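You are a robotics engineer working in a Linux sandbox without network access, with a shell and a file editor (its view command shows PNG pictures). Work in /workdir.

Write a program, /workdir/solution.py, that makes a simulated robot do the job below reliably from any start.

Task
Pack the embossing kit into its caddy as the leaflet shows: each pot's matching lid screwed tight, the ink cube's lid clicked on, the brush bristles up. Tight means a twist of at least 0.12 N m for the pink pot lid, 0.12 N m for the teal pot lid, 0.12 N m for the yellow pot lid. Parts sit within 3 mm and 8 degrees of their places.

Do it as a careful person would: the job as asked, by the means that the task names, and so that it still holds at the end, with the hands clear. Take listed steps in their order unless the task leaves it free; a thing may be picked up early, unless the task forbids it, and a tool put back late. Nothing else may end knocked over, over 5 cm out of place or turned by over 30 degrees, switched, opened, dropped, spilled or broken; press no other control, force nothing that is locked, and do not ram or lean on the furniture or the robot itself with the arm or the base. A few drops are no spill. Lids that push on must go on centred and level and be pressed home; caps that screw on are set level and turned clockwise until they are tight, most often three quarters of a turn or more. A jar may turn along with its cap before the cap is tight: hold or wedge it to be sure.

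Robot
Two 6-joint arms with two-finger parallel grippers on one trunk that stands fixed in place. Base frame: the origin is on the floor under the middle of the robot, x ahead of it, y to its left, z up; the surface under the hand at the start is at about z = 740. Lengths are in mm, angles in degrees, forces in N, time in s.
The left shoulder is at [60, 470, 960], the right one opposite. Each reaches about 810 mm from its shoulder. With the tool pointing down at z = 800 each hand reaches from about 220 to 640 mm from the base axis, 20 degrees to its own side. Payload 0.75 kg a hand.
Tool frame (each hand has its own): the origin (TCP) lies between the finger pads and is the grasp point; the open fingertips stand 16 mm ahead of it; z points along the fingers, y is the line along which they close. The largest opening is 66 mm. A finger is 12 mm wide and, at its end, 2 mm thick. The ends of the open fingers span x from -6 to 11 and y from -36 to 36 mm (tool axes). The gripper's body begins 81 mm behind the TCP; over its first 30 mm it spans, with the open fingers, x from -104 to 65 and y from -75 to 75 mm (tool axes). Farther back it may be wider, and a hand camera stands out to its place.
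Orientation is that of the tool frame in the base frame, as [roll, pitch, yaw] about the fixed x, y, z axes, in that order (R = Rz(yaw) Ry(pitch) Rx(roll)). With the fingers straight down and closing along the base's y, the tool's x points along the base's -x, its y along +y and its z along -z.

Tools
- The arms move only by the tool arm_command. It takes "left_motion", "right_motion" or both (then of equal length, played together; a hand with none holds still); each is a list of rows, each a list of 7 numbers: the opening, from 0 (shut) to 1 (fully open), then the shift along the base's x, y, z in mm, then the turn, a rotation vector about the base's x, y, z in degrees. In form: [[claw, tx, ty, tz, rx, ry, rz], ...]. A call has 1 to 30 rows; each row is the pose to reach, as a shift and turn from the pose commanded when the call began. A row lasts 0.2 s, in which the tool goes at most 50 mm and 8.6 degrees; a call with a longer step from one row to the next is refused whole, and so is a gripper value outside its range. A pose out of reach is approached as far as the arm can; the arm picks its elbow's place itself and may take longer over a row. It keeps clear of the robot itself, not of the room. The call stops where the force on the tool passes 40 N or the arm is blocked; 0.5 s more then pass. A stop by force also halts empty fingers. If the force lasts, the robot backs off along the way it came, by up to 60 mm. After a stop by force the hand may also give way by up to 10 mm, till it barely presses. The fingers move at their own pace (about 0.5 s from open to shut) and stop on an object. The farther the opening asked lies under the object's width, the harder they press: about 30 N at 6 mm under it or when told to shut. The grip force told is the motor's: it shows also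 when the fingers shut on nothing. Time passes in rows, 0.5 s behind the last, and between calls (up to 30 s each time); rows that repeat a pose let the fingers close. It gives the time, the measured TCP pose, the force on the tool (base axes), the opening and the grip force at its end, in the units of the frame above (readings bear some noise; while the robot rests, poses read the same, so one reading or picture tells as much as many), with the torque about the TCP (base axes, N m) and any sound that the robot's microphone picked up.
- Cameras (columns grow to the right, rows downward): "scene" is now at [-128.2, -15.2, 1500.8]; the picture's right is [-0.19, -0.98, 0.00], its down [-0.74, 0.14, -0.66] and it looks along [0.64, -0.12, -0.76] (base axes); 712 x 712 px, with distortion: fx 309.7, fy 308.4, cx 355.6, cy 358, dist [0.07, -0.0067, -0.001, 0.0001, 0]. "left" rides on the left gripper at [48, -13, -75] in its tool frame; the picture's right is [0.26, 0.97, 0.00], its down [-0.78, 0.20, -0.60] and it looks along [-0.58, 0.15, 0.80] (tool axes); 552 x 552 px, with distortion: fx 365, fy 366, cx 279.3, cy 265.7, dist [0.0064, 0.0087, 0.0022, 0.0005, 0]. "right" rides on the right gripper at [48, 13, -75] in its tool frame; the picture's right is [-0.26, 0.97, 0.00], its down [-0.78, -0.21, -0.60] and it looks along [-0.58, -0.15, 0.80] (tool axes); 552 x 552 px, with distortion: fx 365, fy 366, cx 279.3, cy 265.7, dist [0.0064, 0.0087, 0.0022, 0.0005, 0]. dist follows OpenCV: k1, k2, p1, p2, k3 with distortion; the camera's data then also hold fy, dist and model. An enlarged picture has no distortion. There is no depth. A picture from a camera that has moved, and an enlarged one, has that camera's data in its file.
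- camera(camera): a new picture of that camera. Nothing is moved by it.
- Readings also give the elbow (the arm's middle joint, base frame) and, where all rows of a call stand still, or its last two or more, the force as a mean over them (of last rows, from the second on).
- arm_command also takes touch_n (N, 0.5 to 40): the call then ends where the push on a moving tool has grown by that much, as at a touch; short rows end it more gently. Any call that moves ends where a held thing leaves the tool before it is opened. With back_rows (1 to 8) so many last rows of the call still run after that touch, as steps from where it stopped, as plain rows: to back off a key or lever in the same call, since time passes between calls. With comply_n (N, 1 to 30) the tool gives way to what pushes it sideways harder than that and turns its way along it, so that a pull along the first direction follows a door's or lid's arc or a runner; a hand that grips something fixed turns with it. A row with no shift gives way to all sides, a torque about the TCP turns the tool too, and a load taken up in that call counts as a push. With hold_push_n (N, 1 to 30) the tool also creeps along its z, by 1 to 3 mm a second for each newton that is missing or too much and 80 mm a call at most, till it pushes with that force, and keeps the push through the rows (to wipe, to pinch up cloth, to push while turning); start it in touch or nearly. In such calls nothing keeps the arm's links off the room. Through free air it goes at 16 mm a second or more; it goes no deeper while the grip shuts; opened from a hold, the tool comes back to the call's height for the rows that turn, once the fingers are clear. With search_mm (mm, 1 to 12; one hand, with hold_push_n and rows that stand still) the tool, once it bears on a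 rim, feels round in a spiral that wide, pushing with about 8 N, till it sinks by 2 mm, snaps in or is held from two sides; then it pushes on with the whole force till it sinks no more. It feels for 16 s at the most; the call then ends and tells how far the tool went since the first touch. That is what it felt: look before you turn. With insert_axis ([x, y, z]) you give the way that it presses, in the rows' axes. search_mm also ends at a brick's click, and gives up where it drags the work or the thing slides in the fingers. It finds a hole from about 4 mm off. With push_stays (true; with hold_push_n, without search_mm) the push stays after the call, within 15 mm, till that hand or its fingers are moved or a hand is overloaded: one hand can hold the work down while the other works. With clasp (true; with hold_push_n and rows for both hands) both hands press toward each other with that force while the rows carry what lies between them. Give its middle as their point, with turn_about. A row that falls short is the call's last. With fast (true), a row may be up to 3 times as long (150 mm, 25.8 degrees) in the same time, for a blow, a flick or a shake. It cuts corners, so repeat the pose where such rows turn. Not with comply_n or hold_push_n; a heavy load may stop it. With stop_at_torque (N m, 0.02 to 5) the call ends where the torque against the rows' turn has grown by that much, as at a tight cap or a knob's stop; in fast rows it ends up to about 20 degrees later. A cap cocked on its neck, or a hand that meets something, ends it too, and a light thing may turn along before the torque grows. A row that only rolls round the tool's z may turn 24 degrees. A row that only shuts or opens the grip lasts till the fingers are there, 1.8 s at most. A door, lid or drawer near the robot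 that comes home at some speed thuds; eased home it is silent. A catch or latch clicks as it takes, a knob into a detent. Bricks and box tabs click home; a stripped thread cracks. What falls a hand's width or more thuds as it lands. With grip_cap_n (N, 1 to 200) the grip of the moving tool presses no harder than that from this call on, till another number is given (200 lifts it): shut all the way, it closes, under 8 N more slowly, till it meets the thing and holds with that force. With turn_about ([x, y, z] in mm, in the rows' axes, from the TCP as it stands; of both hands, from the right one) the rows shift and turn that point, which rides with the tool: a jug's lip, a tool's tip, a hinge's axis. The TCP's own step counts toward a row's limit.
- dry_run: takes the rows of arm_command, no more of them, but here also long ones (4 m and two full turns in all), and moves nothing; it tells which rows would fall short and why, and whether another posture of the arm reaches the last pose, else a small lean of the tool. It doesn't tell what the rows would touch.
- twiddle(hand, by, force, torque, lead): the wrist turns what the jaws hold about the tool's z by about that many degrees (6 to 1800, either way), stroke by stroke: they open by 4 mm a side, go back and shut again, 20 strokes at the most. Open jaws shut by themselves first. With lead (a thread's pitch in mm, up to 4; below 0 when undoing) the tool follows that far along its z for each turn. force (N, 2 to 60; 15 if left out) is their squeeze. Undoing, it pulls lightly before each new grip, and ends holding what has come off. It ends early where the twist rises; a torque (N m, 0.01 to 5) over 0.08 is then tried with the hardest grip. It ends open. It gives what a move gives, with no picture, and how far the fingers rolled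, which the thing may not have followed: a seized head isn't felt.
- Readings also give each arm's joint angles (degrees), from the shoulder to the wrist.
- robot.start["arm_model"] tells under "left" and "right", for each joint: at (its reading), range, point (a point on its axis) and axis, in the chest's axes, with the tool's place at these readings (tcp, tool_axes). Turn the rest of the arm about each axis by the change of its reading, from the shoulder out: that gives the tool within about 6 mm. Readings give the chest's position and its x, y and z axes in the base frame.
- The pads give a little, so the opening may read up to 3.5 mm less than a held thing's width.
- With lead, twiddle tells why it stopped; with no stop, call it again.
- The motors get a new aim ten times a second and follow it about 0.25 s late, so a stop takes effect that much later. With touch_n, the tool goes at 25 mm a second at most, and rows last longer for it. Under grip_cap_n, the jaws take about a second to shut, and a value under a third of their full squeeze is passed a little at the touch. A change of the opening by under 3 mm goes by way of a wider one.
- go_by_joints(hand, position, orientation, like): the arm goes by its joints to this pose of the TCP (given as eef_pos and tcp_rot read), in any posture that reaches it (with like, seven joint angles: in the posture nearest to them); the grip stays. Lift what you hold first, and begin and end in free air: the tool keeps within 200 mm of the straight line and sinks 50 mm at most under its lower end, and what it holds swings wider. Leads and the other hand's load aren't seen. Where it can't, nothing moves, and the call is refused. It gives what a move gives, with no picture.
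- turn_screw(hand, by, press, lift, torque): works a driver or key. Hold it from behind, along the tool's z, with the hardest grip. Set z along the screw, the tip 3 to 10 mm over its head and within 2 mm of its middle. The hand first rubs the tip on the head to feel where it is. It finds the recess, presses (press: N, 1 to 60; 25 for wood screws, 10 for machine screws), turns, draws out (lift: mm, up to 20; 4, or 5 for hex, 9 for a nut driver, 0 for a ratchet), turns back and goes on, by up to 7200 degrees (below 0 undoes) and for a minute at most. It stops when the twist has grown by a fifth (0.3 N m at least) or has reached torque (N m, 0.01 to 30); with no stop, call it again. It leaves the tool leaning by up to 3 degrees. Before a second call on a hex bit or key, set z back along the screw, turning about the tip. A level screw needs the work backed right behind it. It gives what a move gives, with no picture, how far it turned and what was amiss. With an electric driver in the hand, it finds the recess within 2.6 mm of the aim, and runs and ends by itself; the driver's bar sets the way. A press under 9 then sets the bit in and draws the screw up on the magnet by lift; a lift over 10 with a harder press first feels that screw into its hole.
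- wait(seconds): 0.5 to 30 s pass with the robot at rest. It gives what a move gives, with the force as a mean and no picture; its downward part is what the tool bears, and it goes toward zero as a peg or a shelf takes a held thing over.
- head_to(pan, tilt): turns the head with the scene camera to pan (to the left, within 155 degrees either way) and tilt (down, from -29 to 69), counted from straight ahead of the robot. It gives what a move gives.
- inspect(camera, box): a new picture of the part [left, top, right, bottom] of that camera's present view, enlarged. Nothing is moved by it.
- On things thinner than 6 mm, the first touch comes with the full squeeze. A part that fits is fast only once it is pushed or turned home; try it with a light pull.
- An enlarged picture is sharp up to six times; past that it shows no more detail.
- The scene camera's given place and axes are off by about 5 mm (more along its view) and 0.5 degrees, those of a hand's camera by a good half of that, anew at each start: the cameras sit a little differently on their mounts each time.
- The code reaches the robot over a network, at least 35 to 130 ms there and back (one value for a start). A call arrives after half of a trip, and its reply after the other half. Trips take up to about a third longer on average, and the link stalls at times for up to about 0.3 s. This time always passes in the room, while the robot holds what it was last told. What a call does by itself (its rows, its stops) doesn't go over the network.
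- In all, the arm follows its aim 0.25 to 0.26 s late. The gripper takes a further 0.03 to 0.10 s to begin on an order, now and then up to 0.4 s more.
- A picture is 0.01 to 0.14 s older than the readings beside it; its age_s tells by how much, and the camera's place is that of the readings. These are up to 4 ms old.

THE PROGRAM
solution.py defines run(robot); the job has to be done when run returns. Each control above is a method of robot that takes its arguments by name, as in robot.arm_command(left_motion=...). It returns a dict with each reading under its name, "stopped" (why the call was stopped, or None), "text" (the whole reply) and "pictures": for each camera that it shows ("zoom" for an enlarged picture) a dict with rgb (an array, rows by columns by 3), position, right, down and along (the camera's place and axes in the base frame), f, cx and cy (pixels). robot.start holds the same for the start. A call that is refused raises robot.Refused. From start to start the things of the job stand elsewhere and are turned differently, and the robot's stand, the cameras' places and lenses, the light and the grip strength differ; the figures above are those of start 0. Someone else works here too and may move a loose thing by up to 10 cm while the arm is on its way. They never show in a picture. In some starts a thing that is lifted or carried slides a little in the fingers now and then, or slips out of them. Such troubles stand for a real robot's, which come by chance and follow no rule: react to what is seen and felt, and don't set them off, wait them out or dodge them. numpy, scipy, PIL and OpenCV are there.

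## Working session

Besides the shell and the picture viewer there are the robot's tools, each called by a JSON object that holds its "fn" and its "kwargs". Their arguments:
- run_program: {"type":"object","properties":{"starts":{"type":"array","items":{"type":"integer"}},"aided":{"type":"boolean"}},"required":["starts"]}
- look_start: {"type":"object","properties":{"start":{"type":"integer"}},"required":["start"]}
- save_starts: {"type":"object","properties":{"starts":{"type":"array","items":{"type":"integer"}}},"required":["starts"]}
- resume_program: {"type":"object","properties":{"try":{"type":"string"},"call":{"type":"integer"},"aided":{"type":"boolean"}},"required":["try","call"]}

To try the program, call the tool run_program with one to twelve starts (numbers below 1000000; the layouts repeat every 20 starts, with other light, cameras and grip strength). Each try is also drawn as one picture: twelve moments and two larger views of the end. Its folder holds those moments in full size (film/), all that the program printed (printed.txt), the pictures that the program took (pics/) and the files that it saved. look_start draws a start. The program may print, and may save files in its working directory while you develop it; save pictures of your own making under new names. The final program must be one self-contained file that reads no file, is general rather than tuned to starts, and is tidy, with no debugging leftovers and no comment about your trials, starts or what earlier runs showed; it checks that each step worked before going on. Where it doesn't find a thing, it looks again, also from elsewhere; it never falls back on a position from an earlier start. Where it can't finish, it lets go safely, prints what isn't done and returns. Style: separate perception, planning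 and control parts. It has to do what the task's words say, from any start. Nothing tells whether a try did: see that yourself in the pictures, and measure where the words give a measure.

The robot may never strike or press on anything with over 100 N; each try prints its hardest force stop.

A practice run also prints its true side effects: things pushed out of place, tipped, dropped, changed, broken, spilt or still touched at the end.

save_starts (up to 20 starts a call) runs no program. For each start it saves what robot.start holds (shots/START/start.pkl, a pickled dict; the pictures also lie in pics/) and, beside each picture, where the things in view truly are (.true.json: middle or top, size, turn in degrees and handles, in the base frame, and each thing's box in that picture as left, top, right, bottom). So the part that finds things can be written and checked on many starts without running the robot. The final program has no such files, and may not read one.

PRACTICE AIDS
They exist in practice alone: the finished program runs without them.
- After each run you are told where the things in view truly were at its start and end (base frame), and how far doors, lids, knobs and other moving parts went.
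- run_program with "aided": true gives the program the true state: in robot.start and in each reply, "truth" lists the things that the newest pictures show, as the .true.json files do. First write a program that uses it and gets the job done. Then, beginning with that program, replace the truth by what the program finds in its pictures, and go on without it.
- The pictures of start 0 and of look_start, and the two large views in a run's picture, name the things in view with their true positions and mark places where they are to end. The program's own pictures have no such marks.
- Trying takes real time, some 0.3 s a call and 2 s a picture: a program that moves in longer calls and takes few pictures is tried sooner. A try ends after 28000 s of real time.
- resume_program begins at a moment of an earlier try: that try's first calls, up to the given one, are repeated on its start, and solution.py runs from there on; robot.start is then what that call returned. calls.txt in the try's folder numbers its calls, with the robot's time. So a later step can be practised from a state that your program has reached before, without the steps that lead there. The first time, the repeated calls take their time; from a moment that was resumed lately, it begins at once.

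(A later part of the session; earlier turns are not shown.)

```bash
cd /workdir && ls && wc -l src/*.py && cat build.py
```

```text
an1.py
build.py
cadba.py
cadfit.py
cadfits.pkl
cadfits2.pkl
cls.py
dev.py
dims.py
ed.py
finfit.py
fr.py
fr2.py
fr3.py
intr.py
intr2.py
kin.py
kinfit.py
kp.py
lg.sh
mont.py
old
ov.py
pics
qs.py
rec.py
rect.py
replay.py
runs
shots
solution.py
src
start0
steps_all.pkl
t1.py
t2.py
t3.py
tl.py
truth_all.txt
v
x
x13.py
xarm.py
xlib.py
   70 src/a_base.py
   94 src/b_kin.py
  292 src/c_shapes.py
  263 src/d_views.py
  243 src/e_eyes.py
   94 src/f_hand.py
  192 src/g_plan.py
  146 src/h_arm.py
  296 src/i_job.py
 1690 total
"""build.py final | dev [steps=N] [resume=TRY:CALL] [extra=file]"""
import sys,glob,base64
s=''.join(open(f).read() for f in sorted(glob.glob('src/*.py')))
if sys.argv[1]=='dev':
    s+=open('dev.py').read()
    for a in sys.argv[2:]:
        k,v=a.split('=')
        if k=='steps': s+=f'G.stop_steps={v}\n'
        if k=='resume':
            t,c=v.split(':'); s+=f'G.resume={base64.b64encode(open(f"runs/{t}/state_{c}.pkl","rb").read())!r}\n'
        if k=='extra': s+=open(v).read()
compile(s,'solution.py','exec'); open('solution.py','w').write(s); print(len(s.splitlines()),'lines')
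```

```bash
cd /workdir && cat src/a_base.py src/b_kin.py src/c_shapes.py
```

```text
"""Pack the embossing kit into its caddy."""
import copy
import itertools
from collections import Counter
from typing import NamedTuple

import numpy as np
import cv2
from scipy.optimize import least_squares
from scipy.spatial.transform import Rotation

X, Y, Z = np.eye(3)
COMPASS = np.array([[np.cos(angle), np.sin(angle)] for angle in np.arange(16) * np.pi / 8])


class Setback(Exception):
    """A step went wrong; the job goes on with a new look at the table."""


def unit(v):
    v = np.asarray(v, float)
    return v / (np.linalg.norm(v, axis=-1, keepdims=True) + 1e-12)


def grid(*ranges):
    return np.array([*itertools.product(*ranges)], float)


def turn(vector):
    """Rotation matrix of a rotation vector in degrees."""
    return cv2.Rodrigues(np.radians(np.asarray(vector, float)))[0]


def turn_of(matrix):
    return Rotation.from_matrix(matrix[:3, :3]).as_rotvec(degrees=True)


def pose(position=(0, 0, 0), rotation=np.eye(3)):
    result = np.eye(4)
    result[:3, :3], result[:3, 3] = rotation, position
    return result


def inverse(frame):
    return pose(-frame[:3, :3].T @ frame[:3, 3], frame[:3, :3].T)


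def apply(frame, points):
    return np.asarray(points, float) @ frame[:3, :3].T + frame[:3, 3]


def nudged(frame, step):
    """The frame shifted by step[:3] and turned about its own origin by step[3:], in outer axes."""
    step = np.r_[step, np.zeros(6 - len(step))]
    return pose(frame[:3, 3] + step[:3], turn(step[3:]) @ frame[:3, :3])


def step_between(start, goal):
    """The step for which nudged(start, step) is the goal."""
    return np.r_[goal[:3, 3] - start[:3, 3], turn_of(goal[:3, :3] @ start[:3, :3].T)]


def about(point, vector):
    """The motion that turns about a point."""
    return pose(point, turn(vector)) @ pose(-point)


def lean(frame):
    """The angle between a frame's z axis and the vertical."""
    return np.degrees(np.arccos(np.clip(frame[2, 2], -1, 1)))


# ---------------------------------------------------------------- kinematics

FLANGE = np.array([[0.0, 0, 1], [0, 1, 0], [-1, 0, 0]])     # tool axes when the arm points straight ahead


class Chain:
    """An arm with a spherical wrist. Angles count the same way round for both arms."""

    def __init__(self, model, chest):
        points = np.array(model["point"]) + chest
        self.shoulder = points[1]
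        upper = points[3] - points[1]
        self.upper = np.linalg.norm(upper)
        self.fore = np.linalg.norm(points[5] - points[3])
        self.hand = np.linalg.norm(np.array(model["tcp"]) + chest - points[5])
        outward = np.cross(model["axis"][1], Z)
        self.crook = np.degrees(np.arctan2(upper @ outward, upper[2])) - model["at"][1]

    def links(self, q):
        """The joints' axes, a point on each, and the tool's pose."""
        rotation, axes = np.eye(3), []
        for axis, angle in zip((Z, Y, Y, X, Y, X), q - np.array([0, 0, 90, 0, 0, 0])):
            axes.append(rotation @ axis)
            rotation = rotation @ turn(axis * angle)
        elbow = self.shoulder + turn(axes[1] * (q[1] + self.crook)) @ Z * self.upper
        wrist = elbow + axes[3] * self.fore
        points = [self.shoulder, self.shoulder, elbow, wrist, wrist, wrist]
        return np.array(axes), np.array(points), pose(wrist + axes[5] * self.hand, rotation @ FLANGE)

    def forward(self, q):
        return self.links(q)[2]

    def solve(self, frame, reserve=0.2):
        """Joint angles for a tool pose, with the elbow up, the wrist bent down and some reach in reserve."""
        x, y, z = frame[:3, 3] - frame[:3, 2] * self.hand - self.shoulder
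        span = np.clip(np.linalg.norm([x, y, z]), 50, self.upper + self.fore - reserve)
        at_shoulder = np.arccos((self.upper ** 2 + span ** 2 - self.fore ** 2) / (2 * self.upper * span))
        at_wrist = np.arccos((self.fore ** 2 + span ** 2 - self.upper ** 2) / (2 * self.fore * span))
        rise = np.arctan2(z, np.hypot(x, y))
        waist, lift, pitch = np.degrees([np.arctan2(y, x), np.pi / 2 - rise - at_shoulder, at_wrist - rise])
        lift -= self.crook
        rest = (turn(Z * waist) @ turn(Y * pitch)).T @ frame[:3, :3] @ FLANGE.T
        wrist = [np.arctan2(rest[1, 0], -rest[2, 0]), np.arccos(np.clip(rest[0, 0], -1, 1)),
                 np.arctan2(rest[0, 1], rest[0, 2])]
        return np.r_[waist, lift, pitch - lift + 90, np.degrees(wrist)]

    def slopes(self, q, point):
        """Shift of a point of the tool and turn of the tool per degree of each joint."""
        axes, points, tool = self.links(q)
        return np.r_[np.radians(np.cross(axes, apply(tool, point) - points)).T, axes.T]


def pose_read(reply, side):
    rotation = Rotation.from_euler("xyz", reply[f"{side}_tcp_rot"], degrees=True)
    return pose(reply[f"{side}_eef_pos"], rotation.as_matrix())


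def pose_of_camera(picture):
    axes = np.array([picture["right"], picture["down"], picture["along"]]).T
    return pose(picture["position"], Rotation.from_matrix(axes).as_matrix())


class ArmModel:
    """Where tool and hand camera truly are at given joint readings."""

    ERROR_SIZES = np.array([1.2, 0.7, 0.7, 3, 3, 4] + [12, 12, 3] + [3] * 3 + [0.4] * 3)

    def __init__(self, start, side):
        self.side = side
        self.chain = Chain(start["arm_model"][side], np.array(start["chest position"]))
        self.mount = inverse(pose_read(start, side)) @ pose_of_camera(start["pictures"][side])
        self.errors = np.zeros(15)      # of the joints' zeros, the shoulder's place and the camera's mount

    def tool(self, q):
        return nudged(self.chain.forward(q + self.errors[:6]), self.errors[6:9])

    def camera(self, q):
        return self.tool(q) @ nudged(self.mount, self.errors[9:])

    def joints(self, tool):
        return self.chain.solve(nudged(tool, -self.errors[6:9]), 4) - self.errors[:6]

    def joints_for_shift(self, q, point, shift, joints, facing=None):
        """Joint angles that shift a point of the tool with some joints only, turning the tool least."""
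        q, weights = q.copy(), np.array([10, 10, 10, 1, 1, 3])
        place = apply(self.tool(q), point) + shift
        facing = self.tool(q) if facing is None else facing
        for _ in range(3):
            miss = np.r_[place - apply(self.tool(q), point), step_between(self.tool(q), facing)[3:]]
            slopes = self.chain.slopes(q + self.errors[:6], point)[:, joints]
            q[joints] += np.linalg.lstsq(slopes * weights[:, None], miss * weights, rcond=None)[0]
        return q


# ---------------------------------------------------------------- perception: what the things look like

TABLE = 740.0
OPENING = 66.0
OTHER, PINK, TEAL, YELLOW, BLACK, WHITE, GREY, BROWN, RED, WOOD, SLATE, UNSEEN = range(12)
POWDERS = {"pink": PINK, "teal": TEAL, "yellow": YELLOW}

# The mix of red, green and blue that rises at an edge of each colour; all zero stands for any change.
ANY_CHANGE, BRIGHTER = np.zeros(3), np.ones(3) / 3
RISING = {PINK: (0.6, -1, 0.4), TEAL: (-1, 0.5, 0.5), YELLOW: (-0.3, 1.3, -1), BLACK: -BRIGHTER,
          WHITE: (0, 0.3, 0.7), BROWN: -BRIGHTER, RED: (0.9, -1.2, 0), WOOD: (1, 0, -1), SLATE: (-1, 0, 1)}

# How a colour that is seen (column) bears out a colour that is expected (row).
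BEARS_OUT = 2 * np.eye(12) - 1
BEARS_OUT[:, UNSEEN] = BEARS_OUT[OTHER] = 0
BEARS_OUT[[BLACK, SLATE], GREY] = 0
BEARS_OUT[np.ix_([PINK, TEAL, YELLOW], [WHITE, GREY, BLACK])] = 0.2, 0.2, 0
BEARS_OUT[WHITE, GREY] = 0.7
BEARS_OUT[GREY, WHITE] = 1
BEARS_OUT[GREY, [SLATE, WOOD]] = BEARS_OUT[BROWN, [BLACK, RED]] = 0
BEARS_OUT[RED, BROWN] = 0.7
BEARS_OUT[YELLOW, WOOD] = BEARS_OUT[PINK, BROWN] = 0


def edge(points, tangents, inward, rising, weight=1.0):
    """Rows of edge samples: place, direction, the way in which a colour mix rises, that mix, and a weight."""
    rows = np.empty((len(points), 13))
    rows[:, :3], rows[:, 3:6], rows[:, 6:9], rows[:, 9:12], rows[:, 12] = points, tangents, inward, rising, weight
    return rows


def spread_over(low, high, spacing):
    count = max(1, round((high - low) / spacing))
    return low + (np.arange(count) + 0.5) / count * (high - low)


class Solid:
    """An upright cylinder (given one width) or box (given two) between two heights."""

    def __init__(self, width, low, high, colour=OTHER, at=(0, 0), top=None, weight=1.0):
        self.round = np.isscalar(width)
        self.half = np.r_[np.broadcast_to(width, 2), high - low] / 2
        self.centre = np.r_[at, (low + high) / 2]
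        self.colour, self.top, self.weight = colour, top or colour, weight
        self.spacing = max(2.2, self.half[:2].max() / 18)
        self.corners = self.contour()
        following = np.roll(self.corners, -1, 0)
        self.rim, self.tangents = (self.corners + following) / 2, unit(following - self.corners)
        self.outward = np.cross(self.tangents, Z)

    def contour(self):
        if self.round:
            angle = spread_over(0, 2 * np.pi, self.spacing / self.half[0])
            return np.c_[np.cos(angle), np.sin(angle), 0 * angle] * self.half[0]
        corners = np.array([[1, 1, 0], [-1, 1, 0], [-1, -1, 0], [1, -1, 0], [1, 1, 0]]) * self.half
        return np.vstack([np.linspace(a, b, int(np.linalg.norm(b - a) / self.spacing) + 1, endpoint=False)
                          for a, b in zip(corners, corners[1:])])

    def distance(self, points):
        local = np.abs(points - self.centre)
        if self.round:
            local = np.stack([np.hypot(local[..., 0], local[..., 1]), local[..., 2]], -1)
        beyond = local - self.half[-local.shape[-1]:]
        return np.sqrt(np.sum(np.maximum(beyond, 0) ** 2, -1)) + np.minimum(beyond.max(-1), 0)

    def blocks(self, points, eye, margin=0.0):
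        """Which of the points it hides from the eye, when widened by a margin."""
        start, way = points - self.centre, eye - points + 1e-9
        half = self.half + [margin, margin, 0]
        near, far = np.sort([(-half - start) / way, (half - start) / way], 0)
        if self.round:
            a, b, c = (np.sum(u[:, :2] * v[:, :2], 1) for u, v in ((way, way), (start, way), (start, start)))
            root = np.sqrt(np.maximum(b * b - a * (c - half[0] ** 2), 0))
            near[:, :2], far[:, :2] = ((-b - root) / a)[:, None], ((-b + root) / a)[:, None]
        return far.min(1) > np.maximum(near.max(1), 1e-5)

    def side_faces(self, eye):
        return np.sum((eye - self.centre - self.rim) * self.outward, 1) > 0

    def top_edge(self, rising, weight):
        return edge(self.centre + self.rim + Z * self.half, self.tangents, -self.outward, rising, weight)

    def edges(self, eye):
        """Samples along its outline and creases as the eye sees them."""
        faces, rows = self.side_faces(eye), []
        side = RISING.get(self.colour, ANY_CHANGE)
        for normal, colour in ((Z, self.top), (-Z, self.colour)):
            points = self.centre + self.rim + normal * self.half
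            if (eye - points[0]) @ normal > 0:
                rows.append(edge(points, self.tangents, -self.outward, RISING.get(colour, ANY_CHANGE), self.weight))
                if colour == self.colour and self.half[2] > 1:
                    rows[-1][faces, 9:] = np.r_[ANY_CHANGE, 0.3 * self.weight]
            elif self.half[2] > 1:
                rows.append(edge(points, self.tangents, -normal, side, self.weight)[faces])
        if self.half[2] > 1:
            heights = spread_over(-self.half[2], self.half[2], self.spacing)[:, None] * Z
            rows += [edge(self.centre + corner + heights, Z, -unit(corner), side, self.weight)
                     for corner in self.corners[faces != np.roll(faces, 1)]]
        return np.vstack(rows + [np.empty((0, 13))])

    def skin(self, spacing):
        """Rows of samples of its surface: place, normal and colour."""
        contour = self.corners[:, :2].astype(np.float32)
        spots = grid(*(spread_over(-half, half, spacing) for half in self.half[:2]))
        inside = [(x, y, 0) for x, y in spots if cv2.pointPolygonTest(contour, (x, y), True) > 0.6]
        rows = [np.r_[point + normal * self.half, normal, colour]
                for normal, colour in ((Z, self.top), (-Z, self.colour)) for point in inside]
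        if self.half[2] > spacing / 4:
            rows += [np.r_[self.rim[i] + z * Z, self.outward[i], self.colour]
                     for i in spread_over(0, len(self.rim), spacing / self.spacing).astype(int)
                     for z in spread_over(-self.half[2], self.half[2], spacing)]
        return np.reshape(rows, (-1, 7)) + np.r_[self.centre, np.zeros(4)]

    def cage(self):
        """Points on its two rims and round its middle."""
        return np.vstack([self.centre + self.corners + share * Z * self.half for share in (-1, 0, 1)])


class Flower(Solid):
    """The eight petals printed on the ink cube's lid."""

    def contour(self):
        angle = np.arange(64) * np.pi / 32
        radius = self.half[0] * np.tile([1, 0.96, 0.87, 0.75, 0.62, 0.75, 0.87, 0.96], 8)
        return np.c_[np.cos(angle), np.sin(angle), 0 * angle] * radius[:, None]


class Thing:
    """A thing on the table: the solids that are seen, those that are touched, and its believed pose."""

    def __init__(self, name, solids, hull=None):
        self.name, self.solids, self.hull = name, solids, hull or solids[:1]
        self.height = max(solid.centre[2] + solid.half[2] for solid in self.hull)
        for solid in {*self.solids, *self.hull}:
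            solid.centre[2] -= self.height / 2
        self.colour, self.round, self.breadth = solids[0].top, self.hull[0].round, 2 * self.hull[0].half[0]
        self.cage = np.vstack([solid.cage() for solid in self.hull])
        self.radius = np.linalg.norm(self.cage, axis=1).max()
        self.skins = [solid.skin(1.5 * solids[0].spacing) for solid in solids]
        self.frame = None

    def distance(self, points):
        local = apply(inverse(self.frame), points)
        return np.min([solid.distance(local) for solid in self.hull], 0)

    def blocks(self, points, eye):
        local, eye = apply(inverse(self.frame), points + Z), apply(inverse(self.frame), eye)
        return np.any([solid.blocks(local, eye, 1.5) for solid in self.solids], 0)

    def unhidden(self, groups, eye):
        """Of each solid's samples, those that the thing's other solids leave in view."""
        for solid, rows in zip(self.solids, groups):
            for other in self.solids:
                if other is not solid:
                    rows = rows[~other.blocks(rows[:, :3], eye)]
            yield rows

    def edges(self, eye):
        rows = np.vstack([*self.unhidden([solid.edges(eye) for solid in self.solids], eye)])
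        return rows[rows[:, 12] > 0]

    def skin(self, eye):
        facing = [rows[np.sum((eye - rows[:, :3]) * rows[:, 3:6], 1) > 0] for rows in self.skins]
        return np.vstack([*self.unhidden(facing, eye)])

    def resting(self, spot, attitude):
        return pose(spot - Z * (self.cage @ attitude[2]).min(), attitude)

    def attitudes(self):
        """The ways in which it may be found turned."""
        return [turn(Z * yaw) for yaw in range(0, 180, 10)]


class Leaflet(Thing):
    LEAN = 63

    def __init__(self):
        super().__init__("leaflet", [Solid((297, 420), 0, 1.5, WHITE)])

    def attitudes(self):
        return [turn(Z * yaw) @ turn(-Y * self.LEAN) for yaw in range(-40, 41, 10)]


class Caddy(Thing):
    FLOOR = -4.0
    WELLS = {PINK: (-70, 31), TEAL: (0, 31), YELLOW: (70, 31)}
    POCKET, BRUSH_HOLE = (-36, -33), (70, -33)

    def __init__(self):
        super().__init__("caddy", [Solid((216, 130), 0, 22, WOOD, weight=0.7),
                                   Solid((56.4, 30.4), 22, 22.5, WHITE, (24, -35.05), weight=0.7)])
        holes = [(41.5, at) for at in self.WELLS.values()]
        holes += [(np.full(2, 41.6), self.POCKET), (14.6, self.BRUSH_HOLE)]
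        self.throats = [Solid(width, self.FLOOR, 9.7, at=at) for width, at in holes]
        self.mouths = [Solid(width + 0.8, 10.9, 11, at=at) for width, at in holes]
        self.spots = [Solid(31.6, self.FLOOR, self.FLOOR + 0.6, colour, at) for colour, at in self.WELLS.items()]

    def edges(self, eye):
        rows = [super().edges(eye)]
        rows += [hole.top_edge(-BRIGHTER, 0.4)[~hole.side_faces(eye)] for hole in self.throats]
        rows += [hole.top_edge(-BRIGHTER, 0.4)[hole.side_faces(eye)] for hole in self.mouths]
        for spot, mouth in zip(self.spots, self.mouths):
            ring = spot.top_edge(RISING[spot.colour], 1)
            rows.append(ring[mouth.blocks(ring[:, :3], eye, -2)])
        return np.vstack(rows)

    def attitudes(self):
        return [turn(Z * yaw) for yaw in range(0, 360, 15)]


class Part(Thing):
    """A part of the kit. It belongs with its foot at a place of the caddy, perhaps on top of another part."""

    def __init__(self, name, solids, hull, place, entry, grip, bite=4.4, pitch=0, under=None):
        super().__init__(name, solids, hull)
        self.place, self.under = np.array(place) + Z * self.height / 2, under
        self.foot = -Z * self.height / 2
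        self.entry = entry                      # how far above its place it meets the rim
        self.grip = self.foot + Z * grip        # where it is held
        self.bite = bite                        # how far the fingertips reach past that
        self.pitch = pitch                      # the slant at which it is best held
        self.width = 2 * min(self.hull, key=lambda solid: solid.distance(self.grip)).half[1]
        self.likes = [pose(rotation=turn(Z * yaw)) for yaw in range(0, 360, 15 if self.round else 90)]
        self.loose = under is not None          # still to be screwed or clicked on

    def attitudes(self):
        flat = [0] if self.round else range(0, 90, 15)
        return ([turn(Z * yaw) @ turn(Y * tip) for yaw in flat for tip in (0, 180)]
                + [turn(Z * yaw) @ turn(Y * 90) for yaw in range(0, 360, 15)])

    def nearest_like(self, frame, other):
        """Of the poses in which it looks as it does in this one, that which is nearest to another."""
        return max((frame @ like for like in self.likes), key=lambda same: np.sum(same[:3, :3] * other[:3, :3]))


def make_pot(name, colour):
    solids = [Solid(37.3, 3.4, 36, colour, weight=0.5), Solid(32, 36, 45, colour, weight=0),
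              Solid(35.5, 47.6, 47.9, GREY, weight=0.6), Solid(26.1, 47.9, 48, colour, weight=1.5)]
    return Part(f"{name} pot", solids, [Solid(40, 0, 38), Solid(36, 38, 48)],
                (*Caddy.WELLS[colour], Caddy.FLOOR), entry=15, grip=25, bite=7.4)


def make_lid(name, pot):
    return Part(f"{name} lid", [Solid(42.6, 0.7, 11.5, pot.colour)], [Solid(43, 0, 12)],
                (*Caddy.WELLS[pot.colour], Caddy.FLOOR + 39), entry=9, grip=5.5, under=pot)


def make_cube():
    solids = [Solid((39, 39), 0, 23, BLACK), Solid((36.6, 36.6), 23, 26.3, BLACK),
              Solid((32.5, 32.5), 26.3, 28.4, WHITE, weight=1.5)]
    return Part("ink cube", solids, solids, (*Caddy.POCKET, Caddy.FLOOR), entry=15, grip=17)


def make_cube_lid(cube):
    solids = [Solid((40.6, 40.6), 0, 12, GREY, top=WHITE), Flower(27.7, 12, 12.1, BLACK)]
    return Part("ink cube lid", solids, None, (*Caddy.POCKET, Caddy.FLOOR + 22), entry=7, grip=5.5, under=cube)


def make_brush():
    solids = [Solid(13.3, 0, 59, BROWN), Solid(13.9, 59, 76, GREY, weight=0.5),
              Solid(16, 76, 94, WOOD, weight=0), Solid(10, 94, 99, WOOD, weight=0)]
    return Part("brush", solids, solids, (*Caddy.BRUSH_HOLE, Caddy.FLOOR), entry=15, grip=68, pitch=30)


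FINGERTIP = 15.4


def finger_corners(gap, side, length=35.4):
    """The corners of a finger's wedge in the tool frame: four at the tip, four farther back."""
    tip = np.array([[-1.6, 0, FINGERTIP], [8.4, 0, FINGERTIP], [8.4, 1.2, FINGERTIP], [-1.6, 1.2, FINGERTIP]])
    root = np.array([[-13.8, 3.2, -20], [12, 3.2, -20], [15.7, 15.9, -20], [-13.8, 15.9, -20]])
    return (np.vstack([tip, tip + (root - tip) * length / 35.4]) + Y * gap / 2) * [1, side, 1]


def finger_edges(gap, eye):
    """Samples along the outlines of both fingers."""
    faces = [(0, 1, 2, 3), (0, 1, 5, 4), (1, 2, 6, 5), (2, 3, 7, 6), (3, 0, 4, 7)]
    rows = []
    for side in (1, -1):
        corners, seen = finger_corners(gap, side), {}
        for face in faces:
            a, b, c, d = corners[list(face)]
            normal, middle = np.cross(c - a, d - b), (a + b + c + d) / 4
            seen[face] = (normal @ (middle - corners.mean(0))) * (normal @ (eye - middle)) > 0
        for one, other in itertools.combinations(faces, 2):
            if set(one) & set(other) and seen[one] != seen[other]:
                a, b = corners[list(set(one) & set(other))]
                shares = spread_over(0.05, 0.95, 1.5 / np.linalg.norm(b - a))[:, None]
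                rows.append(edge(a + shares * (b - a), unit(b - a), unit(corners.mean(0) - (a + b) / 2), -BRIGHTER))
    return np.vstack(rows)
```

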